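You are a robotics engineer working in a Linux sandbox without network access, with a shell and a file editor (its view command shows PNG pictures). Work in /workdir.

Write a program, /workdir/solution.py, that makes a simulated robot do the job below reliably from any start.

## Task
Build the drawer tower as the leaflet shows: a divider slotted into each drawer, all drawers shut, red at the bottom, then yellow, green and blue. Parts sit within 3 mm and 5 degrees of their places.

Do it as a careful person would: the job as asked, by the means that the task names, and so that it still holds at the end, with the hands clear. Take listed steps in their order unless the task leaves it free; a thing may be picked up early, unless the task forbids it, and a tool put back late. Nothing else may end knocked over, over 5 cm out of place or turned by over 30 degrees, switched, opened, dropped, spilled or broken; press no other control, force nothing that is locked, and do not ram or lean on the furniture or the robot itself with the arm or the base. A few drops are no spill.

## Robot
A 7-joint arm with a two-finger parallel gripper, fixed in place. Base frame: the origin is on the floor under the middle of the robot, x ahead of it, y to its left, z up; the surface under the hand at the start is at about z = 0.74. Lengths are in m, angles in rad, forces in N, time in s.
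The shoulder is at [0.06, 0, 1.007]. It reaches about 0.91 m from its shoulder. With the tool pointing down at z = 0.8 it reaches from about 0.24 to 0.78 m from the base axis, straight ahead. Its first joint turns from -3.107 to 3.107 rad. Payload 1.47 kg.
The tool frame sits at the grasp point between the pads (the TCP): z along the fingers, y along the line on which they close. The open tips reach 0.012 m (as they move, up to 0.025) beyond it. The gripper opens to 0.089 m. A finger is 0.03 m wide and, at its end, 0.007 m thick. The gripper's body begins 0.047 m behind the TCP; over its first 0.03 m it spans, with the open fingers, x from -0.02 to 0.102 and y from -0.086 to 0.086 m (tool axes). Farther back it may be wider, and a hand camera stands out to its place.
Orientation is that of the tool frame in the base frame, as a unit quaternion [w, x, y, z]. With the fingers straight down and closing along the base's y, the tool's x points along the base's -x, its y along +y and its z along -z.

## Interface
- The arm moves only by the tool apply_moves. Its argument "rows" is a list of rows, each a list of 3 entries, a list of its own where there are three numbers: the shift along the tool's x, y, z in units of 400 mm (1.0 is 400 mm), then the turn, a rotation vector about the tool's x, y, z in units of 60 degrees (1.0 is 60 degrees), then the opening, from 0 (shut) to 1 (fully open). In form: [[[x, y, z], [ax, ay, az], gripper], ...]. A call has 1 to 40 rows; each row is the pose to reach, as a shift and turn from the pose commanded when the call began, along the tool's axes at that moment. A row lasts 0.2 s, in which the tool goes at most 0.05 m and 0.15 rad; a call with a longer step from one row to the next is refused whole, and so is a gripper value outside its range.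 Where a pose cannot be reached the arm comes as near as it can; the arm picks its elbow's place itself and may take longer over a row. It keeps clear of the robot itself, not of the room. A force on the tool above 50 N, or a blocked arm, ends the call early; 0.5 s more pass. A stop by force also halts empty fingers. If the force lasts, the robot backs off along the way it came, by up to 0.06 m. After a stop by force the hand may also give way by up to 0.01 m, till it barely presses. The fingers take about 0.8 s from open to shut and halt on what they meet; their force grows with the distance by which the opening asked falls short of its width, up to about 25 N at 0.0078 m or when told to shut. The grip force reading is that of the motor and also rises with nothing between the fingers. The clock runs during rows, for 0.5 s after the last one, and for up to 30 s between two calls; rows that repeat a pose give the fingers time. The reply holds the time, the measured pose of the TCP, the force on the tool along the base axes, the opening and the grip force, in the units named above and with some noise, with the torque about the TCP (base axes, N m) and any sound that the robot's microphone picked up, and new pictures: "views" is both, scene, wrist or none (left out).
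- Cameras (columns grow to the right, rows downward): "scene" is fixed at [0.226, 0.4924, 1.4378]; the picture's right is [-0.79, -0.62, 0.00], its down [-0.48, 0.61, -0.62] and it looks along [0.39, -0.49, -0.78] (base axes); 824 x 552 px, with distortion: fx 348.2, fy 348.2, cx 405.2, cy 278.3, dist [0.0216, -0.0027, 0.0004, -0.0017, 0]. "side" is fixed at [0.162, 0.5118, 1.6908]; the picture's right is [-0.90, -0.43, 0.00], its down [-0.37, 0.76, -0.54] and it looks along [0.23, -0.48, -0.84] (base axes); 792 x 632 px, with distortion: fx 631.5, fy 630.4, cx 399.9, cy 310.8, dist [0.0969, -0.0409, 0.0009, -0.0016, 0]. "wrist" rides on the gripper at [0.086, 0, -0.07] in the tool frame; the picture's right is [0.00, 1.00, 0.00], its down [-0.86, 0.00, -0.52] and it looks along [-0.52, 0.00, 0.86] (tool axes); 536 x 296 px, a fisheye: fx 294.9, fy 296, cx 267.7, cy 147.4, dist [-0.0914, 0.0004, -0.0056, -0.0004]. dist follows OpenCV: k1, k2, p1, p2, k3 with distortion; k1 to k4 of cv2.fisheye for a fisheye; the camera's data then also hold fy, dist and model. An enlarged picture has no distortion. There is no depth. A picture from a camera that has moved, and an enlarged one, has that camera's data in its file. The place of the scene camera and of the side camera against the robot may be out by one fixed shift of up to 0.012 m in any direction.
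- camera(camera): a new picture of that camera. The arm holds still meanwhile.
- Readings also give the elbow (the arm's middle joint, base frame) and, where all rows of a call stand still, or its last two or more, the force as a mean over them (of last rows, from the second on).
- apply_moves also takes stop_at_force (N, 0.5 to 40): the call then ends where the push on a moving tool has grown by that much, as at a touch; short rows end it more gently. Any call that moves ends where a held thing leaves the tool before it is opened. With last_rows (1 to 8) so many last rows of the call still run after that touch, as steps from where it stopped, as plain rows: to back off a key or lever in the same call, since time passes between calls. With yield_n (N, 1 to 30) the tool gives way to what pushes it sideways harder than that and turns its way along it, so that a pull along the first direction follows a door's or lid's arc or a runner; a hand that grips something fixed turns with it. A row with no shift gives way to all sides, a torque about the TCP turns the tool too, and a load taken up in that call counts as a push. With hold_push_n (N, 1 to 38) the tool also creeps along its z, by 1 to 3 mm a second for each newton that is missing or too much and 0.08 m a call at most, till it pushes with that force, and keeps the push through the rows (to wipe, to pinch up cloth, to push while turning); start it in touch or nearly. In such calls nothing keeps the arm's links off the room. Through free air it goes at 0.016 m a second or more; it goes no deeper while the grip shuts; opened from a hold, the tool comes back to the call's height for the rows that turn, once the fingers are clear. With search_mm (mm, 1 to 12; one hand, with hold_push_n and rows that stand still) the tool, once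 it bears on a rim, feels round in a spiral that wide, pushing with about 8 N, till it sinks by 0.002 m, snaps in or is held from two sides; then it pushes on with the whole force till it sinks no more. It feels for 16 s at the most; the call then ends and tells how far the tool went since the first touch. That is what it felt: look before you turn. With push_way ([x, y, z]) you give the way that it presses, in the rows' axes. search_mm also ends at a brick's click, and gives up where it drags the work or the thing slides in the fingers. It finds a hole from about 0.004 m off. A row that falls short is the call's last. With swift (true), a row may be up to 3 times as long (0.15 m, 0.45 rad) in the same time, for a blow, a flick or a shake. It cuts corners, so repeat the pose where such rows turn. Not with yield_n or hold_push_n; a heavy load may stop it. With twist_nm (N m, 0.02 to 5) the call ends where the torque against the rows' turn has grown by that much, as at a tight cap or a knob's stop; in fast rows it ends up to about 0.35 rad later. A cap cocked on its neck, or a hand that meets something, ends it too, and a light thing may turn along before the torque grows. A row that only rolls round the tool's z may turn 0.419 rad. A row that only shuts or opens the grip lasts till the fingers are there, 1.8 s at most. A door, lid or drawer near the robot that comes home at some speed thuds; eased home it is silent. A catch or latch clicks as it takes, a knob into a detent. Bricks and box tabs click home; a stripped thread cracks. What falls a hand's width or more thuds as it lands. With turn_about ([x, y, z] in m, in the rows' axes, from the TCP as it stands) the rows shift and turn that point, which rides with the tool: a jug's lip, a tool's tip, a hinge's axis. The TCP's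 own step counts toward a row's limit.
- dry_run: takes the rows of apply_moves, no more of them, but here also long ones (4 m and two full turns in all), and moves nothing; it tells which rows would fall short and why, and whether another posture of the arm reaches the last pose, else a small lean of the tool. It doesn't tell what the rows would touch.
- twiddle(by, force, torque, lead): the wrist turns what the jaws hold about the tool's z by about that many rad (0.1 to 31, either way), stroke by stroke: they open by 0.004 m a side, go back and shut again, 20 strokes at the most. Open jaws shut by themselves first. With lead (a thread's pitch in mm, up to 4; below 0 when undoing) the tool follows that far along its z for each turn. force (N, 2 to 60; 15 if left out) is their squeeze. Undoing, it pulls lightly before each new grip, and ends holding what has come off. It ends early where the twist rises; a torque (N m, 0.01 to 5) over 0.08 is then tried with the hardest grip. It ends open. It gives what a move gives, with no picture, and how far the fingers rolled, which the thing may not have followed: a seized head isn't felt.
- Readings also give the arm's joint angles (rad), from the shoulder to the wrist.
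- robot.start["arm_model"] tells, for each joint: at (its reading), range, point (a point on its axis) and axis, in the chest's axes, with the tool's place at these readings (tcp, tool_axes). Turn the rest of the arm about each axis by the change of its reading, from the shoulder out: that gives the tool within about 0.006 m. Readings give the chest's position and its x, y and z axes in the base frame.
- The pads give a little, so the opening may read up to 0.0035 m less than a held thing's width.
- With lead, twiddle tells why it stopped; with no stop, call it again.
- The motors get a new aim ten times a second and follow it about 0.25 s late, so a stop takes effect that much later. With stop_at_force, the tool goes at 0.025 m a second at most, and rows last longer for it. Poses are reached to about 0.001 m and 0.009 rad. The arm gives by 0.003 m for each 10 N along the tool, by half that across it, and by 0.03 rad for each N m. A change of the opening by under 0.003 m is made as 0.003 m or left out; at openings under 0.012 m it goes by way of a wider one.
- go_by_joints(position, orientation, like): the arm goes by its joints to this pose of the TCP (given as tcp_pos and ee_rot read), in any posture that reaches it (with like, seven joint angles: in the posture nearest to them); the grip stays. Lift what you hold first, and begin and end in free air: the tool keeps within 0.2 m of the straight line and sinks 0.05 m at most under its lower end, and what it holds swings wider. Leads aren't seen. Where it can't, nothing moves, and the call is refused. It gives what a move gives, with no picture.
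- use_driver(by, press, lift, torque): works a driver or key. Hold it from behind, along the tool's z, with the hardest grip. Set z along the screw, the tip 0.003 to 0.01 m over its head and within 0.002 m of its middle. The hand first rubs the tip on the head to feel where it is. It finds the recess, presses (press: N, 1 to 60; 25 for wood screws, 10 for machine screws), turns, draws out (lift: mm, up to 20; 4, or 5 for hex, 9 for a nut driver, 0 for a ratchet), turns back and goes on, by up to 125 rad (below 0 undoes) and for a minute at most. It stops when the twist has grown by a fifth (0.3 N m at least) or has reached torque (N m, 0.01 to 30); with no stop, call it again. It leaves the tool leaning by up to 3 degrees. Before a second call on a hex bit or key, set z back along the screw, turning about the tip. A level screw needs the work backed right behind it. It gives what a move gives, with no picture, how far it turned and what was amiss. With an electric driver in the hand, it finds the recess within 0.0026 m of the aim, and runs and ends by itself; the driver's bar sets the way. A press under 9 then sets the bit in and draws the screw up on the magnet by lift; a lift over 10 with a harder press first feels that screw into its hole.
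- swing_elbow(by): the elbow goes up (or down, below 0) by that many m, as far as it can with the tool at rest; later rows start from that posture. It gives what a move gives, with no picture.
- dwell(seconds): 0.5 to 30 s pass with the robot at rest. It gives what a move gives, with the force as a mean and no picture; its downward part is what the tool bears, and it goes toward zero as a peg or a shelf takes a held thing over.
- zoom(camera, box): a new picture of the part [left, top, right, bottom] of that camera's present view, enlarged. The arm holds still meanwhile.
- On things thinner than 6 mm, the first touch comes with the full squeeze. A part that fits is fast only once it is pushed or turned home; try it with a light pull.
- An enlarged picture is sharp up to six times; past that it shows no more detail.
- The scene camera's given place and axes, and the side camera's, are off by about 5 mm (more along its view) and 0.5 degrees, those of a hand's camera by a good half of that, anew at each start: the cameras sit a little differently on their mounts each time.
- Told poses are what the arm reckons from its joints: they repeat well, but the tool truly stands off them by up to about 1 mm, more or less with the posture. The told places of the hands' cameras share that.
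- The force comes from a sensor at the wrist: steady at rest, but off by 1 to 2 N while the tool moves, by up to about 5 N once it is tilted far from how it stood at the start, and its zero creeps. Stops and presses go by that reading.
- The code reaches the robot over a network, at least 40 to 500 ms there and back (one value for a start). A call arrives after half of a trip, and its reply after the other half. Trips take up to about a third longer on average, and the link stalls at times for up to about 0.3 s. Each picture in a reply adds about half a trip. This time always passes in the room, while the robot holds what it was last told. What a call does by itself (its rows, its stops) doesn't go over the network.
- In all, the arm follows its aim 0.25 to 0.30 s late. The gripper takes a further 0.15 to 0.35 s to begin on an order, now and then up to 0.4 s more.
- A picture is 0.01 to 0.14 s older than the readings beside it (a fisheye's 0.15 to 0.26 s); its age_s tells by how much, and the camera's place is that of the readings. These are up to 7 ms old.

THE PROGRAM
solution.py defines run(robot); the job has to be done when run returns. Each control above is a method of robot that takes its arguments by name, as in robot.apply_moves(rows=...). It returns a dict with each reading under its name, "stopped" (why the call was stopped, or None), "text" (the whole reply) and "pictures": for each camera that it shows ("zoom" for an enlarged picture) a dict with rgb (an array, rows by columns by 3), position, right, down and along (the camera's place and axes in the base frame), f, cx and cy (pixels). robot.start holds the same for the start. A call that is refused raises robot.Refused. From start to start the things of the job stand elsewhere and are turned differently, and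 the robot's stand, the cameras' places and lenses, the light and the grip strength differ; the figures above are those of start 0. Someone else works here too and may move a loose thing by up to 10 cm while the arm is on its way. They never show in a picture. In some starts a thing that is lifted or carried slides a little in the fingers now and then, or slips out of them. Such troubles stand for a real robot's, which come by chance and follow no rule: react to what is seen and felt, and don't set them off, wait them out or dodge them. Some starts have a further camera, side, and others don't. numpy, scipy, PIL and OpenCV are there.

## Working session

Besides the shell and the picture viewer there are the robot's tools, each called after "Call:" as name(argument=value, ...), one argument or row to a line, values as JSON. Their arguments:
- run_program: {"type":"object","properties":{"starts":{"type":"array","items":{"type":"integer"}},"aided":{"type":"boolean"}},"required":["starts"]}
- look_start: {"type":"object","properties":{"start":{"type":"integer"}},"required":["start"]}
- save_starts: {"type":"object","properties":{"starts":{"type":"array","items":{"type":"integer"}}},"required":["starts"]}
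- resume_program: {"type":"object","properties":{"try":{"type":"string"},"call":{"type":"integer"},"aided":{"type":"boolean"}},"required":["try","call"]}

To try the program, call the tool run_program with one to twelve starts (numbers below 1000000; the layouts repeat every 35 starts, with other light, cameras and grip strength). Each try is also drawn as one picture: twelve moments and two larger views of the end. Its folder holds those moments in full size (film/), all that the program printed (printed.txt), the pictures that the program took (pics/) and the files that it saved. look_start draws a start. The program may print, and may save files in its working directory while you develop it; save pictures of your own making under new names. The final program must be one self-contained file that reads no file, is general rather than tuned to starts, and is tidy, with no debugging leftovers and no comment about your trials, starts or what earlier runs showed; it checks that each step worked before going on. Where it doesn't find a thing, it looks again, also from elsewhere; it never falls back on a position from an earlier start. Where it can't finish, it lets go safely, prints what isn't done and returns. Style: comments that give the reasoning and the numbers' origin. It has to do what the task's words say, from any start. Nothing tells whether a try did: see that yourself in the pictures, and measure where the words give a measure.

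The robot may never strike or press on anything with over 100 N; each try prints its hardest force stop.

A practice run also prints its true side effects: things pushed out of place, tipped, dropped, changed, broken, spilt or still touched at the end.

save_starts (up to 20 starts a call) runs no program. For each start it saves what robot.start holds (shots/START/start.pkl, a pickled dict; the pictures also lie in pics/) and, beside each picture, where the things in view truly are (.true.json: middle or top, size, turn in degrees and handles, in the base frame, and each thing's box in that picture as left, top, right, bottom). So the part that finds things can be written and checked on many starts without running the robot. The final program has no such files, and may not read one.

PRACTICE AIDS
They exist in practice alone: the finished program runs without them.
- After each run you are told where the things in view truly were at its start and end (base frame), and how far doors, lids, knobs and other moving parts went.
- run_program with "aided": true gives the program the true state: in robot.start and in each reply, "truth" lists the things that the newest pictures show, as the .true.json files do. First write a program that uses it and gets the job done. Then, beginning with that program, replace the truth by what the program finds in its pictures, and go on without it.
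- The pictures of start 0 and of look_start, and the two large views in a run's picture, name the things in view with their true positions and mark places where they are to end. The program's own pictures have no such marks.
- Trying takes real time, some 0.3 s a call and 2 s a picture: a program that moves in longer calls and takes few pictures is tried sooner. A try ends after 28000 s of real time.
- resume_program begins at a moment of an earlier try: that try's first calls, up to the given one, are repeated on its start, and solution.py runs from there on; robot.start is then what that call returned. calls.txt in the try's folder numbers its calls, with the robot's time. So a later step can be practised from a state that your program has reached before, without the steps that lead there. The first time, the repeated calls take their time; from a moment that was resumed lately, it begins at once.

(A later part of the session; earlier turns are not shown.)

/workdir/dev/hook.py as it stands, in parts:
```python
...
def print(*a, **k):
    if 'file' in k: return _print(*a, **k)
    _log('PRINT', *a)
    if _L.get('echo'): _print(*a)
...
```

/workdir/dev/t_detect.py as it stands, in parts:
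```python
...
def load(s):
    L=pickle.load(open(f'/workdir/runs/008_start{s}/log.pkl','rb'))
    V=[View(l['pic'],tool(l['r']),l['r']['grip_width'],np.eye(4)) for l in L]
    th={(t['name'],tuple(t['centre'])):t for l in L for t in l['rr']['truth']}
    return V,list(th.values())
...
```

View /workdir/m1.png

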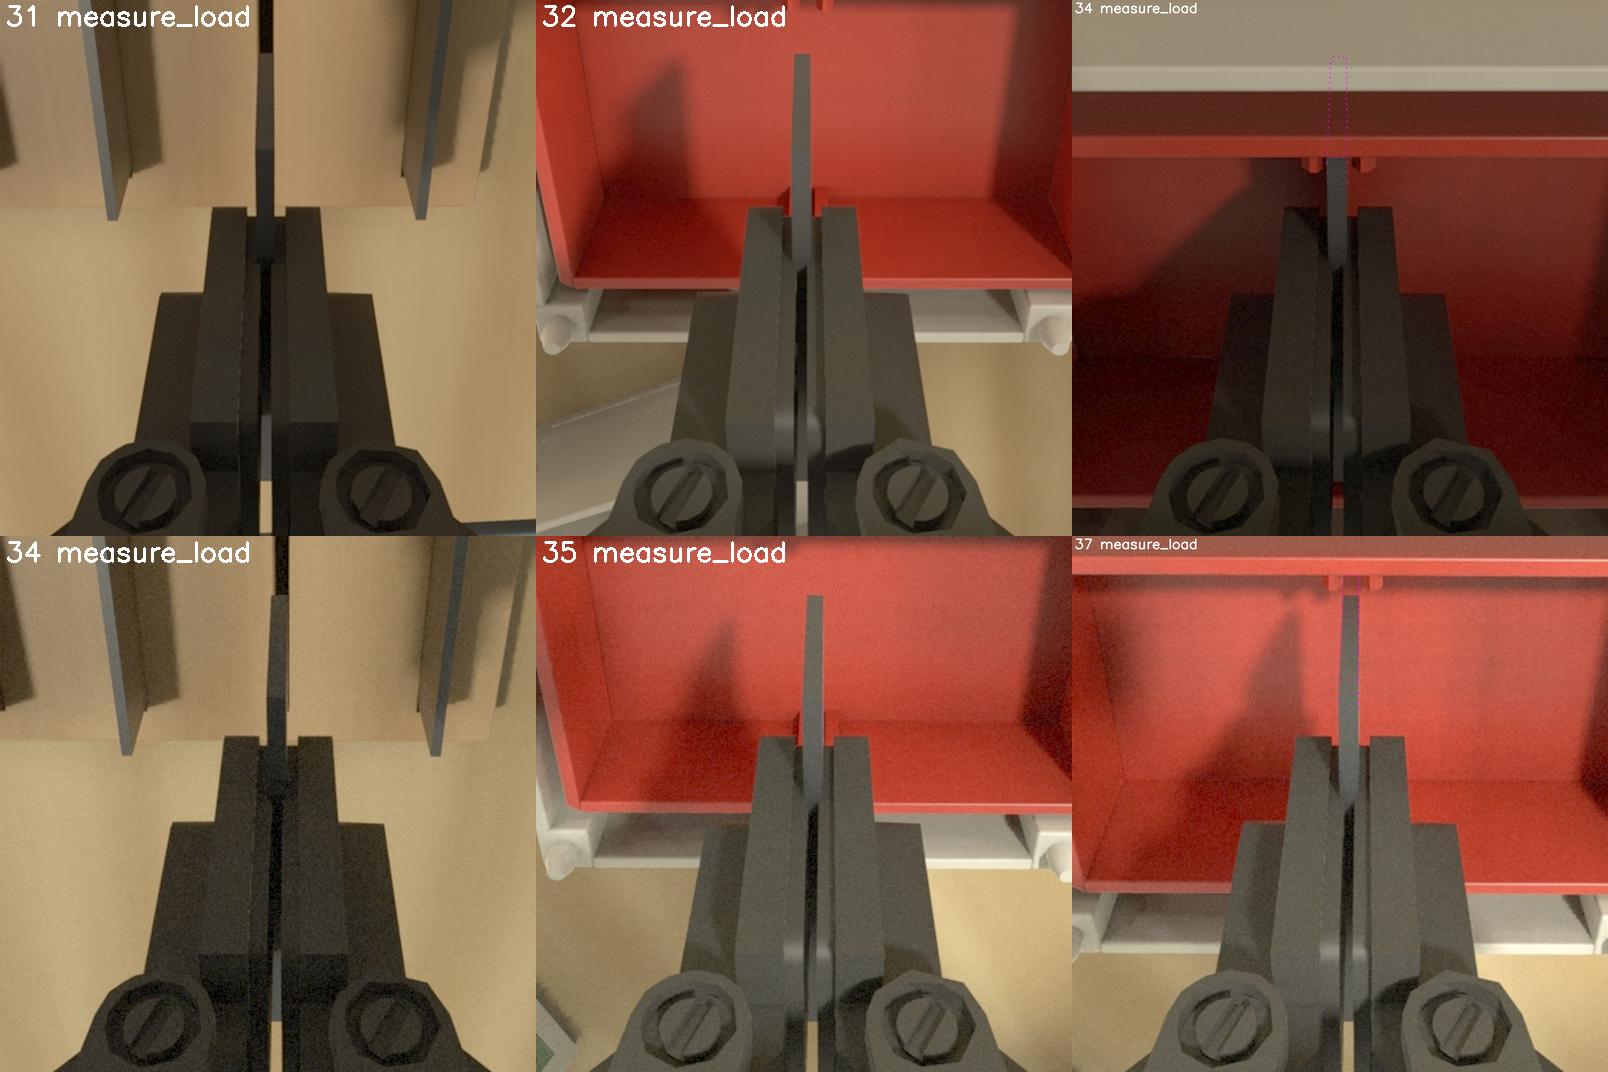

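```bash
cd /workdir; for s in 2 6; do grep -E "PRINT (red|yel|gre|blu)|w drawer" runs/012_start$s/log.txt | awk 'NR%3!=1' | cut -c1-100; done; python3 - <<'E'
import json,glob
seen={}
for f in glob.glob('/workdir/shots/0/pics/*.true.json'):
    d=json.load(open(f))
    for t in (d if isinstance(d,list) else d['things']): seen[t['name']]=t
for k,t in seen.items(): print({a:b for a,b in t.items() if a in('name','size','handles','places','goal')})
E
grep -A14 "> build_in red" runs/012_start2/log.txt | cut -c1-130 | tail -8;  grep -A24 "> build_in red" runs/012_start2/log.txt | cut -c1-130 | tail -9
```

```text
    fit v[31] w drawer m=0.60 seen=0.46 f=647 d [ 0.7 -1.8 -0.1 -2.6  3.   0.3]
PRINT red drawer 0.6 [ 0.7 -1.8 -0.1] [-3.  3.  0.]
> sight yellow drawer   ('grip', array([ -0. , -78.7,  32.2]), np.float64(-0.0)) cpu 42
> pick yellow drawer  ('grip', array([ -0. , -78.7,  32.2]), np.float64(-0.0)) cpu 42
    fit v[59] w drawer m=0.67 seen=0.44 f=579 d [ 0.6 -1.2 -0.4 -1.1  2.3  0.6]
PRINT yellow drawer 0.67 [ 0.6 -1.2 -0.4] [-1.  2.  1.]
    fit v[81] w drawer m=0.64 seen=0.44 f=581 d [ 0.  -1.  -0.3 -2.6  1.3 -1.2]
PRINT green drawer 0.64 [ 0.  -1.  -0.3] [-3.  1. -1.]
    fit v[108] w drawer m=0.63 seen=0.44 f=574 d [ 0.  -0.7  0.  -1.3  0.3 -1.5]
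PRINT blue drawer 0.63 [ 0.  -0.7  0. ] [-1.  0. -1.]
  M [ 1.9  1.7 -0.3 -3.3  4.  -3.1] [('leaflet', [983.5, -159.9], -96.7), ('plate', [704.2, -68.6], 
    fit v[28] w drawer m=0.75 seen=0.44 f=546 d [ 0.  -1.1 -0.5 -1.4  0.4 -0.2]
PRINT red drawer 0.75 [ 0.  -1.1 -0.5] [-1.  0. -0.]
  M [ 1.6 -2.   4.9  1.6  6.6 -4.5] [('leaflet', [945.1, -32.8], -90.8), ('plate', [638.1, -14.3], -
> sight yellow drawer   ('grip', array([ -0. , -79.3,  31.9]), np.float64(-0.15)) cpu 50
> build_in yellow drawer  cpu 51
    fit v[66] w drawer m=0.74 seen=0.43 f=481 d [ 0.5 -0.8 -0.6  1.1  2.2  0.9]
    fit v[67] w drawer m=0.76 seen=0.49 f=495 d [ 0.8 -0.5 -0.7  0.   0.   1.8]
    fit v[92] w drawer m=0.75 seen=0.44 f=548 d [-0.5 -0.3 -0.3 -1.   1.5  0.8]
    fit v[93] w drawer m=0.75 seen=0.48 f=496 d [ 0.1 -0.  -0.5  0.   0.   2.2]
  M [ 1.6 -2.   4.9  1.6  6.6 -4.5] [('leaflet', [945.1, -32.8], -90.8), ('plate', [638.1, -14.3], -
PRINT blue drawer 0.74 [ 0.4 -1.2 -0.3] [-1.  1. -0.]
    fit v[130] w drawer m=0.73 seen=0.49 f=497 d [ 0.8 -1.1 -0.4  0.   0.   1.5]
{'name': 'weighted foot plate', 'size': [0.102, 0.126, 0.019]}
{'name': 'tier frame', 'size': [0.094, 0.118, 0.047]}
{'name': 'red stacking drawer', 'size': [0.088, 0.134, 0.035]}
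{'name': 'black divider', 'size': [0.063, 0.002, 0.028]}
{'name': 'yellow stacking drawer', 'size': [0.088, 0.134, 0.035]}
{'name': 'green stacking drawer', 'size': [0.088, 0.134, 0.035]}
{'name': 'blue stacking drawer', 'size': [0.088, 0.134, 0.035]}
{'name': 'tower top cover', 'size': [0.094, 0.118, 0.028]}
{'name': 'divider block', 'size': [0.084, 0.144, 0.013]}
  t=169 go/line n=2 z=0.8260 err [ 0.3  0.1 -0.8 -0.1  3.2  0.6] F [0.1, -0.1, -0.8] w 0.0241 j3 0.13 j6 0.63 j7 0.55  
  t=172 feel/lower n=11 z=0.7868 err [ 0.9 -0.1  3.  -1.5 -2.6  0.6] F [0.3, -0.2, 0.2] w 0.0241 j3 0.11 j6 0.53 j7 0.57 stopped i
    fit v[29] measure_load drawer m=0.60 seen=0.42 f=430 d [-0.7 -0.   0.2  1.8 -0.  -1.3]
    fit v[29] measure_load drawer m=0.60 seen=0.42 f=430 d [-0.7 -0.   0.2  2.  -0.  -1.3]
  t=174 go/line n=2 z=0.7876 err [-0.8  0.3 -0.1 -2.2 -4.2  0.6] F [0.4, 0.1, -0.6] w 0.0241 j3 0.11 j6 0.53 j7 0.57  
  t=175 feel/shut n=3 z=0.7874 err [-1.2 -0.8 -0.3 -1.8 -2.2  0.6] F [0.4, 0.1, -0.9] w 0.0241 j3 0.11 j6 0.55 j7 0.56  
    fit v[30] measure_load drawer m=0.60 seen=0.40 f=429 d [-0.9 -0.1  0.   0.5 -0.  -1.2]
    fit v[30] measure_load drawer m=0.60 seen=0.40 f=429 d [-0.9 -0.1  0.1  0.7 -0.  -1.2]
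  t=179 go/line n=6 z=0.8330 err [-0.6 -0.2  0.3 -2.2 -4.2  0.6] F [0.2, -0.1, -0.6] w 0.0382 j3 0.12 j6 0.65 j7 0.53  
    fit v[31] w drawer m=0.60 seen=0.46 f=647 d [ 0.7 -1.8 -0.1 -2.6  3.   0.3]
PRINT red drawer 0.6 [ 0.7 -1.8 -0.1] [-3.  3.  0.]
> sight divider   ('grip', array([ 0. ,  0. , 38.4]), np.float64(0.0)) cpu 38
  t=181 grip/sight n=2 z=0.8328 err [-0.6 -0.2 -0.  -2.2 -4.2  0.6] F [0.3, 0.0, -0.5] w 0.013 j3 0.12 j6 0.65 j7 0.53  
  t=186 go/travel n=21 z=0.8494 err [-1.1  0.4  0.  -1.1  1.7  0.1] F [0.4, -0.1, -0.2] w 0.013 j3 -0.15 j6 1.08 j7 1.85  
    fit v[32] w drawer m=0.65 seen=0.50 f=508 d [ 0.3 -1.6 -0.3  0.   0.   0.7]
> pick divider  ('grip', array([ 0. ,  0. , 38.4]), np.float64(0.0)) cpu 38
  t=187 grip/pick n=2 z=0.8494 err [-0.9  0.3  0.  -1.1  1.7  0.1] F [0.3, 0.0, -0.1] w 0.013 j3 -0.15 j6 1.08 j7 1.85  
```

```bash
cd /workdir; wc -l dev/src/*.py dev/hook.py; cat build.sh; cat dev/src/10_geometry.py
```

```text
  233 dev/src/10_geometry.py
  390 dev/src/20_vision.py
  238 dev/src/30_arm.py
  182 dev/src/40_plan.py
  352 dev/src/50_job.py
   58 dev/hook.py
 1453 total
#!/bin/bash
cd /workdir; if [ "$1" = final ]; then cat dev/src/*.py > solution.py; else cat dev/src/*.py dev/hook.py > solution.py; fi; python3 -m py_compile solution.py && wc -l solution.py
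"""Builds the drawer tower: on the foot plate, four times frame, drawer and divider, then the cover.

Every part is modelled as a few boxes. The hand camera finds the parts by matching the edges of
these models, and measures each part again in the fingers. A small planner picks a grip that the
arm can reach both on the table and at the tower. Parts are lowered by touch and checked by sight.
Lengths are in m, save for the tables of dimensions, which are in mm.
"""
import itertools
from functools import lru_cache

import cv2
import numpy as np
from scipy import fft
from scipy.spatial.transform import Rotation

MM = 1e-3
TABLE = 0.74                     # height of the table top, as given for the job
UP = np.array([0.0, 0.0, 1.0])
inv = np.linalg.inv
norm = np.linalg.norm


class Trouble(Exception):
    """A step did not work; the text says what was seen or felt."""


# ---------------------------------------------------------------- poses (4 x 4 matrices)

def pose(position=(0, 0, 0), turn=(0, 0, 0)):
    """A pose from a position and a rotation vector or matrix."""
    T = np.eye(4)
    T[:3, :3] = turn if np.ndim(turn) == 2 else Rotation.from_rotvec(turn).as_matrix()
    T[:3, 3] = position
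    return T


def flat(x, y, z, yaw):
    return pose((x, y, z), (0, 0, yaw))


def downward(position, yaw, lean=0.0):
    """Fingers down, the camera towards yaw, the tips swung towards the camera's side by lean."""
    return pose(position, (0, 0, yaw)) @ pose(turn=(np.pi, 0, 0)) @ pose(turn=(0, lean, 0))


def raised(T, height):
    return pose((0, 0, height)) @ T


def apply(T, points):
    return points @ T[:3, :3].T + T[:3, 3]


def turn_of(T):
    return Rotation.from_matrix(T[:3, :3]).as_rotvec()


def yaw_of(T):
    return np.arctan2(T[1, 0], T[0, 0])


def tilt_of(T):
    return np.arccos(np.clip(T[2, 2], -1, 1))


def wrap(angle):
    return (angle + np.pi) % (2 * np.pi) - np.pi


def gap(A, B):
    """Distance and angle between two poses."""
    D = inv(A) @ B
    return norm(D[:3, 3]), norm(turn_of(D))


def twist(v):
    """The pose for a small shift v[:3] and turn v[3:]."""
    return pose(v[:3], v[3:])


# ---------------------------------------------------------------- shapes

def mirror_x(box):
    return [box, [-box[1], -box[0], *box[2:]]]


def mirror_y(box):
    return [box, [*box[:2], -box[3], -box[2], *box[4:]]]


def corners(box):
    return [b for half in mirror_x(box) for b in mirror_y(half)]


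class Solid:
    """A union of boxes, each given as x0, x1, y0, y1, z0, z1 in mm."""

    def __init__(self, boxes):
        self.boxes = boxes
        limits = np.array(boxes, float).reshape(-1, 3, 2) * MM
        self.lo, self.hi = limits[:, :, 0], limits[:, :, 1]
        low, high = self.lo.min(0), self.hi.max(0)
        self.middle, self.size = (low + high) / 2, high - low
        self.radius = norm(self.size) / 2
        self.hull = np.array(list(itertools.product(*zip(low, high))))

    def contains(self, points):
        return ((points[:, None] > self.lo) & (points[:, None] < self.hi)).all(2).any(1)

    def distance(self, points):
        """Distance of each point from the solid; below zero inside it."""
        out = np.maximum(self.lo - points[:, None], points[:, None] - self.hi)
        return (norm(np.maximum(out, 0), axis=2) + np.minimum(out.max(2), 0)).min(1)

    def entry(self, eye, rays):
        """How far along each ray the solid begins, in lengths of that ray; inf where it misses."""
        rays = np.where(np.abs(rays) < 1e-9, 1e-9, rays)[:, None]
        a, b = (self.lo - eye) / rays, (self.hi - eye) / rays
        first, last = np.minimum(a, b).max(2), np.maximum(a, b).min(2)
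        return np.where((first < last) & (last > 0), first, np.inf).min(1)

    def skin(self, pitch):
        """Points on the faces of the boxes, at most pitch apart."""
        points = []
        for lo, hi in zip(self.lo, self.hi):
            axes = [np.linspace(a, b, int(np.ceil((b - a) / pitch)) + 1) for a, b in zip(lo, hi)]
            grid = np.stack(np.meshgrid(*axes), -1).reshape(-1, 3)
            points.append(grid[((grid == lo) | (grid == hi)).any(1)])
        return np.vstack(points)


class Shape(Solid):
    """A part's model: its boxes, points along its edges, and the heights of its rims (mm)."""

    def __init__(self, boxes, rims, two_way=False, pitch=3 * MM):
        super().__init__(boxes)
        self.rims = np.array(rims) * MM
        self.two_way = two_way               # looks the same after half a turn
        points, ways = [], []
        for lo, hi in zip(self.lo, self.hi):
            for axis in range(3):
                count = max(3, int((hi[axis] - lo[axis]) / pitch))
                along = lo[axis] + (np.arange(count) + 0.5) / count * (hi[axis] - lo[axis])
                u, v = (axis + 1) % 3, (axis + 2) % 3
                for a, b in itertools.product((lo[u], hi[u]), (lo[v], hi[v])):
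                    line = np.zeros((count, 3))
                    line[:, axis], line[:, u], line[:, v] = along, a, b
                    points.append(line)
                    ways += [axis] * count
        points, ways, unit = np.vstack(points), np.array(ways), np.eye(3)
        # A true edge has matter in one or three of the four quarters round it; a seam has two.
        filled = sum(self.contains(points + 0.2 * MM * (a * unit[(ways + 1) % 3] + b * unit[(ways + 2) % 3]))
                     .astype(int) for a, b in itertools.product((-1, 1), repeat=2))
        keep = filled % 2 == 1
        self.points, self.ways, self.convex = points[keep], unit[ways[keep]], filled[keep] == 1
        self.surface = self.skin(8 * MM)


# The dimensions were measured on enlarged hand-camera pictures of the parts, to about 0.2 mm.
# Each origin is on the underside; the front is towards -y. A drawer's origin is the point that
# lies over the middle of its frame when it is shut.
PLATE = Shape([[-51, 51, -63, 63, 0, 10.6]], [10.6], two_way=True)      # up to its bevel; it is 12 thick
FRAME = Shape(corners([36.1, 47, 48.1, 59, 0, 40]) + mirror_x([44.1, 47, -48.1, 48.1, 0, 40])
              + [[-36.1, 36.1, 56.1, 59, 0, 40], [-36.1, 36.1, -59, 56.1, 0, 3]]
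              + mirror_x([36.1, 38.3, -48.1, 48.1, 0, 6.6]), [40])
DRAWER = Shape(mirror_x([32.4, 35.3, -59, 54.6, 0, 32.8])
               + [[-32.4, 32.4, 51.7, 54.6, 0, 32.8], [-32.4, 32.4, -59, 51.7, 0, 2.8],
                  [-43.6, 43.6, -61.7, -59, 0, 34.8], [-11.7, 11.7, -78.8, -61.7, 10.3, 24.2]]
               + mirror_x([28.8, 32.4, 2.0, 5.1, 2.8, 29.7]) + mirror_x([28.8, 32.4, -4.1, -1.0, 2.8, 29.7]),
               [33.8])
DIVIDER = Shape([[-31.6, 31.6, -1.2, 1.2, 0, 28]], [28], two_way=True, pitch=1 * MM)
COVER = Shape([[-47, 47, -59, 59, 0, 11], [-2, 2, -56, 56, 11, 28]]
              + mirror_x([44.3, 47, -59, 59, 11, 18.9]) + mirror_y([-44.3, 44.3, 56.2, 59, 11, 18.9]),
              [18.9, 28], two_way=True)
BLOCK_SLOTS = (-54, -18, 18, 54)            # y of the slots in the dividers' block
# The leaflet is an A3 sheet, taken as its four ruled rows; its easel is all the room behind it.
LEAFLET = Shape([[-210, 210, 0, 0.5, a + 0.5, b - 0.5] for a, b in ((0, 97), (97, 183), (183, 270), (270, 299))],
                [0, 97, 183, 270, 299], pitch=6 * MM)
EASEL = Solid([[-210, 210, 0, 160, -5, 300]])
LEAFLET_LEAN = pose((0, 0, 5 * MM), (-np.radians(30), 0, 0))


@lru_cache(None)
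def block_with(slots):
    """The block with dividers in these slots."""
    return Shape([[-42, 42, -72, 72, 0, 12.6]] + [[-31.6, 31.6, y - 1.2, y + 1.2, 12.6, 32] for y in slots],
                 [12.6, 32] if slots else [12.6], two_way=set(slots) == {-y for y in slots})


TIP_BY_OPENING = ([0, 12.7, 26.7, 44, 70.8, 88.8], [24.3, 25, 24.6, 23.4, 18, 12.2])
FULL_OPENING = 0.0888


def tip_reach(opening):
    """How far the tips stand out beyond the TCP; measured by touching the table."""
    return np.interp(opening / MM, *TIP_BY_OPENING) * MM


@lru_cache(None)
def hand(opening_mm):
    """The gripper in the tool frame, from its given outline and from pictures of it."""
    y, tip = opening_mm / 2, tip_reach(opening_mm * MM) / MM
    link = 57 + 0.36 * opening_mm
    return Solid(mirror_y([-15, 15, y, y + 7.5, tip - 42, tip])              # pads
                 + mirror_y([-8, 8, y + 7, y + 14.5, tip - 42, tip - 8])     # their backs
                 + mirror_y([-14, 14, y, y + 22, -47, tip - 42])             # knuckles
                 + [[-7, 7, -link, link, -90, tip - 55], [-27, 27, -55, 55, -150, -47]])


# The camera with its bracket, the box opposite it, and the flange.
HAND_FITTINGS = Solid([[66, 103, -22, 22, -92, -52], [30, 80, -10, 10, -118, -80],
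                       [-55, -27, -18, 18, -112, -70], [-40, 40, -40, 40, -200, -120]])


@lru_cache(None)
def hand_points(opening_mm):
    """Points all over the hand, and the room each needs: little for the fingers, known best."""
    gripper = hand(opening_mm)
    fingers = Solid(gripper.boxes[:4]).skin(8 * MM)
    rest = np.vstack([Solid(gripper.boxes[4:]).skin(18 * MM), HAND_FITTINGS.skin(18 * MM)])
    return np.vstack([fingers, rest]), np.r_[np.full(len(fingers), 2 * MM), np.full(len(rest), 8 * MM)]


class Thing:
    """A part or a piece of furniture with its pose, as last seen."""

    def __init__(self, name, shape, T):
        self.name, self.shape, self.T = name, shape, T

    @property
    def middle(self):
        return apply(self.T, self.shape.middle)
```

```bash
cd /workdir; cat dev/src/20_vision.py
```

```text
# ---------------------------------------------------------------- pictures and edge fitting

def camera_pose(picture):
    axes = np.array([picture['right'], picture['down'], picture['along']]).T
    return pose(picture['position'], Rotation.from_matrix(axes).as_matrix())


class View:
    """An enlarged (so undistorted) picture of the hand camera."""

    def __init__(self, picture, tool, opening, mount_error):
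        self.rgb = picture['rgb']
        self.f, self.centre = picture['f'], np.array([picture['cx'], picture['cy']])
        self.told = camera_pose(picture)
        self.T = self.told @ mount_error
        self.tool = tool
        # The square root evens out edges in light and in shade; the blur takes off the grain.
        root = 16 * np.sqrt(self.rgb.astype(np.float32) + 4)
        self.image = cv2.GaussianBlur(root, (0, 0), 0.8)
        self.grain = max(0.4, float(np.median(norm(self.image[:, 2:] - self.image[:, :-2], axis=2))))
        self.open = self._past_hand(opening)

    def _past_hand(self, opening, cell=4):
        """Which pixels the gripper leaves free, with a margin of two cells."""
        rows, cols = self.rgb.shape[:2]
        v, u = np.mgrid[cell / 2:rows:cell, cell / 2:cols:cell]
        camera = inv(self.tool) @ self.T
        rays = np.c_[(np.c_[u.ravel(), v.ravel()] - self.centre) / self.f, np.ones(u.size)]
        hit = hand(int(round(opening / MM))).entry(camera[:3, 3], rays @ camera[:3, :3].T) < np.inf
        hit = cv2.dilate(hit.reshape(u.shape).astype(np.uint8), np.ones((5, 5), np.uint8))
        hit[[0, -1]] = hit[:, [0, -1]] = 1
        return cv2.resize(hit, (cols, rows), interpolation=cv2.INTER_NEAREST) == 0

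    @property
    def eye(self):
        return self.T[:3, 3]

    def project(self, points):
        local = apply(inv(self.T), points)
        return local[:, :2] / np.maximum(local[:, 2:], 1e-3) * self.f + self.centre

    def shows(self, points, blockers):
        """Which points are in the picture and hidden by neither the hand nor a blocker."""
        last = np.array(self.open.shape[::-1]) - 1
        u, v = np.clip(np.round(self.project(points)), 0, last).astype(int).T
        seen = self.open[v, u] & (apply(inv(self.T), points)[:, 2] > 0.02)
        for thing in blockers:
            index = np.flatnonzero(seen)
            rays = points[index] - self.eye
            length = norm(rays, axis=1)
            to_middle = thing.middle - self.eye
            near = norm(np.cross(rays, to_middle), axis=1) < thing.shape.radius * length
            if near.any():
                back = inv(thing.T)
                entry = thing.shape.entry(apply(back, self.eye), rays[near] @ back[:3, :3].T)
                seen[index[near]] = entry > 1 - 0.6 * MM / length[near]
        return seen

    def sample(self, uv):
        uv = uv.astype(np.float32)
        return cv2.remap(self.image, uv[..., 0], uv[..., 1], cv2.INTER_LINEAR, borderMode=cv2.BORDER_REPLICATE)

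    def to_plane(self, picture, grid):
        """The picture as seen on a level plane; grid takes (column, row, 1) to that plane's points."""
        back = inv(self.T)
        lens = np.array([[self.f, 0, self.centre[0]], [0, self.f, self.centre[1]], [0, 0, 1]])
        H = lens @ (back[:3, :3] @ grid + np.outer(back[:3, 3], UP))
        return cv2.warpPerspective(picture, H, MAP_SIZE, flags=cv2.INTER_LINEAR | cv2.WARP_INVERSE_MAP)


class Edges:
    """A model's visible edge points in one view, with the colour steps found across each of them."""

    def __init__(self, view, shape, T, blockers, reach):
        points = apply(T, shape.points)
        seen = view.shows(points, [Thing('', shape, T), *blockers])
        self.points, self.convex = points[seen], shape.convex[seen]
        self.count = len(self.points)
        if not self.count:
            return
        uv = view.project(self.points)
        along = view.project(self.points + 0.1 * MM * shape.ways[seen] @ T[:3, :3].T) - uv
        along /= norm(along, axis=1)[:, None] + 1e-12
        across = np.c_[along[:, 1], -along[:, 0]]
        # Pixels across the edge for each metre that the point moves along the base axes.
        local = apply(inv(view.T), self.points)
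        self.scale = view.f / local[:, 2]
        slope = np.c_[across, -(across * local[:, :2]).sum(1) / local[:, 2]]
        self.slope = self.scale[:, None] * slope @ view.T[:3, :3].T
        half = int(np.clip(reach * np.median(self.scale), 3, 60)) + 2
        steps = np.arange(-half, half + 0.1, 0.5)
        line = uv[:, None] + steps[:, None] * across[:, None]
        left, middle, right = (view.sample(line + k * along[:, None]) for k in (-1.5, 0, 1.5))
        mean = (left + middle + right) / 3
        step = norm(mean[:, 2:] - mean[:, :-2], axis=2)
        # What changes along the edge instead of across it is grain, or another edge that crosses.
        step = np.maximum(step - norm(right - left, axis=2)[:, 1:-1] / 4 - 0.3 * view.grain, 0)
        self.offsets, self.step = steps[1:-1], step
        self.strength = step / (step + 2.5 + view.grain)

    def motion(self, about):
        """Pixels across the edge for a shift and a turn about a point, along the base axes."""
        return np.c_[self.slope, np.cross(self.points - about, self.slope)]

    def nearest(self, reach):
        """Offset (pixels) and strength of the best edge within about that reach of each point."""
        s, rows = self.step, np.arange(self.count)
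        spread = np.maximum(reach * self.scale, 1.2)[:, None]
        peak = (s[:, 1:-1] >= s[:, 2:]) & (s[:, 1:-1] > s[:, :-2])
        worth = peak * self.strength[:, 1:-1] * np.exp(-(self.offsets[1:-1] / spread) ** 2)
        i = worth.argmax(1) + 1
        a, b, c = s[rows, i - 1], s[rows, i], s[rows, i + 1]
        offset = self.offsets[i] + np.clip(0.25 * (a - c) / np.minimum(a - 2 * b + c, -1e-6), -0.5, 0.5)
        return offset, self.strength[rows, i] * (worth.max(1) > 0.02)


def freedoms(shifts, turns, axes=np.eye(3), lever=np.zeros(3)):
    """The motions a fit may use: columns of shift and turn, each as long as the doubt about it.

    The turns go round a pivot, from which lever leads to the middle of the part.
    """
    basis = np.zeros((6, 6))
    basis[:3, :3], basis[3:, 3:] = axes * shifts, axes * turns
    basis[:3, 3:] = np.cross(basis[3:, 3:].T, lever).T
    return basis[:, np.r_[shifts, turns] > 0]


def on_level(shift, turn):
    return freedoms([shift, shift, 0], [0, 0, turn])


def moved(T, about, motion):
    return pose(about + motion[:3], motion[3:]) @ pose(-about) @ T


def coarse_motion(edges, about, basis, smear):
    """The motion within the basis that lays most edge points on colour steps.

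    Walls 3 mm thick give parallel edges that would trap a mere descent, so the whole range is
    tried first, with the steps smeared to the width of the search's mesh.
    """
    tables = []
    for e in edges:
        keep = slice(None, None, max(1, sum(x.count for x in edges) // 400))
        width = 2 * int(smear * np.median(e.scale)) + 1
        wide = cv2.dilate(e.strength[keep], np.ones((1, width), np.uint8))
        tables.append((0.5 * (wide + cv2.blur(e.strength[keep], (width, 1))), 2 * e.motion(about)[keep] @ basis))

    def worth(trials):
        total = -0.002 * sum(len(t) for t, _ in tables) * (trials ** 2).sum(1)
        for table, gain in tables:
            last = table.shape[1] - 1
            column = np.clip(np.rint(gain @ trials.T + last / 2), 0, last).astype(int)
            total = total + np.take_along_axis(table, column, 1).sum(0)
        return total

    dice, n = np.random.default_rng(0), basis.shape[1]
    trials = np.vstack([np.zeros(n), dice.uniform(-1, 1, (2000, n)), dice.normal(0, 0.25, (500, n))])
    for spread in (0.2, 0.1, 0.05, 0.025):
        best = trials[np.argsort(-worth(trials))[:20]]
        trials = np.vstack([best, np.repeat(best, 25, 0) + dice.normal(0, spread, (500, n))])
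    return basis @ trials[worth(trials).argmax()]


class Fit:
    """A model's pose fitted to the edges in some views.

    match is the mean strength of the colour steps right on its convex edges (0 to 1), and seen
    the number of edge points in view, as a share of all that the model has.
    """

    def __init__(self, shape, T, views, basis, blockers=()):
        self.T, self.match, self.seen = T, 0.0, 0.0
        span = norm(np.abs(basis[:3]).sum(1)) * 0.8 + norm(np.abs(basis[3:]).sum(1)) * shape.radius * 0.6

        def look(reach):
            edges = [Edges(view, shape, self.T, blockers, reach) for view in views]
            return [e for e in edges if e.count >= 8], apply(self.T, shape.middle)

        edges, about = look(span)
        if not edges:
            return
        total = coarse_motion(edges, about, basis, span / 20)
        self.T = moved(T, about, total)
        total = np.linalg.lstsq(basis, total, rcond=None)[0]
        for reach in (1.2 * MM, 0.8 * MM, 0.5 * MM, 0.4 * MM):
            edges, about = look(2 * reach)
            if not edges:
                return
            gain = np.vstack([e.motion(about) for e in edges]) @ basis
            offset, strength = np.hstack([e.nearest(reach) for e in edges])
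            slack = np.maximum(np.hstack([e.scale for e in edges]) * reach / 2, 0.5)
            change = robust_solve(gain, offset, strength, slack, total)
            self.T, total = moved(self.T, about, basis @ change), total + change
        hit = strength * (np.abs(offset - gain @ change) < 2 * slack)
        convex = np.hstack([e.convex for e in edges])
        self.match = hit[convex].mean() if convex.any() else 0.0
        self.seen = convex.sum() / shape.convex.sum()


def robust_solve(gain, offset, strength, slack, so_far, rounds=5):
    """Least squares that discounts strays; the unknowns are in units of their prior doubt."""
    change = np.zeros(gain.shape[1])
    for _ in range(rounds):
        # Neighbours on one edge share their errors, so ten points count as one.
        weight = 0.1 * strength / slack ** 2 / (1 + ((offset - gain @ change) / slack) ** 2)
        change = np.linalg.solve(gain.T @ (gain * weight[:, None]) + np.eye(len(change)),
                                 gain.T @ (weight * offset) - so_far)
    return change


def calibrate(views, things, mount_error):
    """The hand camera's true place on its mount, from things that several views show.

    The told place is off by a few mm. Such an error moves a thing differently in views that are
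    turned differently, so it can be solved for along with the things' places on the table. In the
    first round each thing is fitted to each view alone, so that the right edges are paired.
    """
    doubt = np.diag([3 * MM, 3 * MM, 5 * MM, 0.006, 0.006, 0.006])
    basis = on_level(8 * MM, 0.05)
    for first, reach in ((True, 1.2 * MM), (False, 1.2 * MM), (False, 0.8 * MM), (False, 0.5 * MM), (False, 0.5 * MM)):
        gains, found, scales = [], [], []
        for (k, thing), view in itertools.product(enumerate(things), views):
            others, T = [t for t in things if t is not thing], thing.T
            if first:
                alone = Fit(thing.shape, T, [view], basis, others)
                if alone.match < 0.3 or alone.seen < 0.25:
                    continue
                T = alone.T
            e = Edges(view, thing.shape, T, others, 2 * reach)
            if e.count >= 8:
                motion = e.motion(thing.middle)
                gain = np.zeros((e.count, 6 + 3 * len(things)))
                gain[:, :6] = -e.motion(view.eye) @ np.kron(np.eye(2), view.T[:3, :3]) @ doubt
                gain[:, 6 + 3 * k:9 + 3 * k] = motion @ basis
                offset, strength = e.nearest(reach)
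                offset += motion @ np.r_[apply(T, thing.shape.middle) - thing.middle, turn_of(T @ inv(thing.T))]
                gains.append(gain)
                found.append((offset, strength))
                scales.append(e.scale)
        if not gains:
            raise Trouble('the parts are not seen well enough to calibrate the hand camera')
        so_far = np.r_[inv(doubt) @ np.r_[mount_error[:3, 3], turn_of(mount_error)], np.zeros(3 * len(things))]
        change = robust_solve(np.vstack(gains), *np.hstack(found),
                              np.maximum(np.hstack(scales) * reach / 2, 0.5), so_far, rounds=15 if first else 5)
        mount_error = mount_error @ twist(doubt @ change[:6])
        for view in views:
            view.T = view.told @ mount_error
        for thing, part in zip(things, change[6:].reshape(-1, 3)):
            thing.T = moved(thing.T, thing.middle, basis @ part)
    return mount_error


# ---------------------------------------------------------------- finding things on the table

CELL = 2.5 * MM
MAP_CORNER, MAP_SIZE = np.array([0.1, -0.8]), (440, 640)       # all that the arm can reach, and more


def map_grid(z):
    return np.array([[CELL, 0, MAP_CORNER[0]], [0, CELL, MAP_CORNER[1]], [0, 0, z]])


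def edge_spectrum(views, z):
    """The Fourier transform of the edges on the level plane at z.

    An edge is a complex number: its strength, and twice its direction. Edges at that height fall
    on the same cells in all views, while those at other heights smear out.
    """
    total, weight = 0, 0.3
    for view in views:
        image = view.to_plane(view.image, map_grid(z))
        valid = cv2.erode((view.to_plane(view.open.astype(np.float32), map_grid(z)) > 0.99).astype(np.float32),
                          np.ones((3, 3), np.uint8))
        gx, gy = (cv2.Sobel(image, -1, a, 1 - a, scale=1 / 8) for a in (1, 0))
        real, imag = (gx * gx - gy * gy).sum(2), 2 * (gx * gy).sum(2)
        size = np.hypot(real, imag) ** 0.5
        total = total + np.dstack([real, imag]) * (valid / (size * (size + 4) + 1e-6))[..., None]
        weight = weight + valid
    edges = cv2.GaussianBlur(total / weight[..., None], (0, 0), 0.7)
    return fft.fft2(edges[..., 0] + 1j * edges[..., 1])


def rim_places(views, shape, count, allowed, stance=np.eye(4), yaws=None):
    """The poses on the table at which a shape's level rims match the edge maps best."""
    points, ways = apply(stance, shape.points), shape.ways @ stance[:3, :3].T
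    levels = []
    for rim in shape.rims:
        on = (np.abs(shape.points[:, 2] - rim) < 1.1 * MM) & (np.abs(ways[:, 2]) < 0.01) & shape.convex
        levels.append((points[on] @ [1, 1j, 0], ways[on] @ [1, 1j, 0],
                       edge_spectrum(views, TABLE + points[on, 2].mean())))
    if yaws is None:
        yaws = np.radians(np.arange(0, 180 if shape.two_way else 360, 5))
    best, best_yaw = np.zeros(MAP_SIZE[::-1]), np.zeros(MAP_SIZE[::-1])
    for yaw in yaws:
        turn, product = np.exp(1j * yaw), 0
        for spots, directions, spectrum in levels:
            cells, kernel = spots * turn / CELL, np.zeros(MAP_SIZE[::-1], np.complex64)
            np.add.at(kernel, (np.rint(cells.imag).astype(int), np.rint(cells.real).astype(int)),
                      -(directions * turn) ** 2)
            product = product + spectrum * fft.fft2(kernel).conj()
        score = fft.ifft2(product).real * allowed
        best_yaw[score > best] = yaw
        best = np.maximum(best, score)
    places = []
    while len(places) < count and best.max() > 0:
        row, column = np.unravel_index(best.argmax(), best.shape)
        places.append(flat(*(map_grid(TABLE) @ [column, row, 1]), best_yaw[row, column]) @ stance)
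        cv2.circle(best, (int(column), int(row)), int(0.03 / CELL), 0, -1)
    return places


def free_cells(things):
    """The cells of the map where the middle of a part could lie, given what stands there."""
    rows, columns = np.indices(MAP_SIZE[::-1]).reshape(2, -1)
    points = np.c_[columns, rows, np.ones(len(rows))] @ map_grid(TABLE + 5 * MM).T
    free = norm(points[:, :2], axis=1) < 1.1
    for thing in things:
        near = free & (norm(points - thing.middle, axis=1) < thing.shape.radius + 0.02)
        free[near] = thing.shape.distance(apply(inv(thing.T), points[near])) > 0.02
    return free.reshape(MAP_SIZE[::-1])


def find_leaflet(views):
    """The leaflet faces the robot; its ruled lines tell it from the table's edges."""
    places = rim_places(views, LEAFLET, 6, free_cells([]), LEAFLET_LEAN, np.radians(np.arange(-135, -45, 2)))
    fits = [Fit(LEAFLET, T, views, freedoms([0.04, 0.006, 0], [0, 0, 0.03], flat(0, 0, 0, yaw_of(T))[:3, :3]))
            for T in places]
    best = max(fits, key=lambda fit: fit.match * min(fit.seen, 1))
    if best.match < 0.2:
        raise Trouble('the leaflet is not to be seen, so the arm cannot keep clear of it')
    return Thing('leaflet', EASEL, best.T)


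# The parts' colours in the hand camera. Only their hues are compared, as the light differs.
COLOURS = {'plate': (89, 86, 74), 'frame': (113, 104, 81), 'cover': (126, 117, 91), 'block': (89, 67, 43),
           'red drawer': (104, 32, 21), 'yellow drawer': (120, 94, 18),
           'green drawer': (36, 69, 28), 'blue drawer': (42, 52, 72)}


def hue(colour):
    return np.log(colour) - np.log(colour).mean()


def colour_of(shape, T, views, blockers=()):
    """The median colour of a part's visible faces."""
    points = apply(T, shape.surface)
    samples = [np.zeros((0, 3))]
    for view in views:
        seen = view.shows(points, [Thing('', shape, T), *blockers])
        u, v = np.round(view.project(points[seen])).astype(int).T
        samples.append(view.rgb[v, u])
    samples = np.vstack(samples)
    return np.median(samples, axis=0) + 4 if len(samples) else np.ones(3)


def overlap(a, b):
    """Whether two things would take up the same piece of table."""
    if norm(a.middle - b.middle) > a.shape.radius + b.shape.radius:
        return False
    local = apply(inv(a.T) @ b.T, b.shape.surface) - a.shape.middle
    return (np.abs(local[:, :2]) < a.shape.size[:2] / 2 - 0.012).all(1).any()


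def either_way(shape, T, views, basis, blockers):
    """The better fit of a part and of the same part turned by half a turn, which looks much alike."""
    turned = T @ pose((0, -4.5 * MM if shape is DRAWER else 0, 0), (0, 0, np.pi))
    return max((Fit(shape, U, views, basis, blockers) for U in ([T] if shape.two_way else [T, turned])),
               key=lambda fit: fit.match)


def find_parts(views, wanted, fixed):
    """Those of the wanted parts, given as (name, shape), that the views show upright on the table."""
    allowed, candidates = free_cells(fixed), []
    for shape in dict.fromkeys(shape for _, shape in wanted):
        names = [name for name, its in wanted if its is shape]
        # The plate's plain outline also fits the frames and the cover, so it needs more tries.
        for T in rim_places(views, shape, len(names) + (7 if shape is PLATE else 3), allowed):
            fit = either_way(shape, T, views, on_level(6 * MM, 0.07), fixed)
            seen = hue(colour_of(shape, fit.T, views, fixed))
            for name in set(names):
                worth = fit.match * min(1, 2 * fit.seen) - 0.25 * norm(seen - hue(COLOURS[name]))
                candidates.append((worth, Thing(name, shape, fit.T)))
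    found, missing = [], [name for name, _ in wanted]
    for worth, thing in sorted(candidates, key=lambda c: (c[1].shape is PLATE, -c[0])):
        if worth > 0.2 and thing.name in missing and not any(overlap(thing, other) for other in found):
            found.append(thing)
            missing.remove(thing.name)
    return found
```

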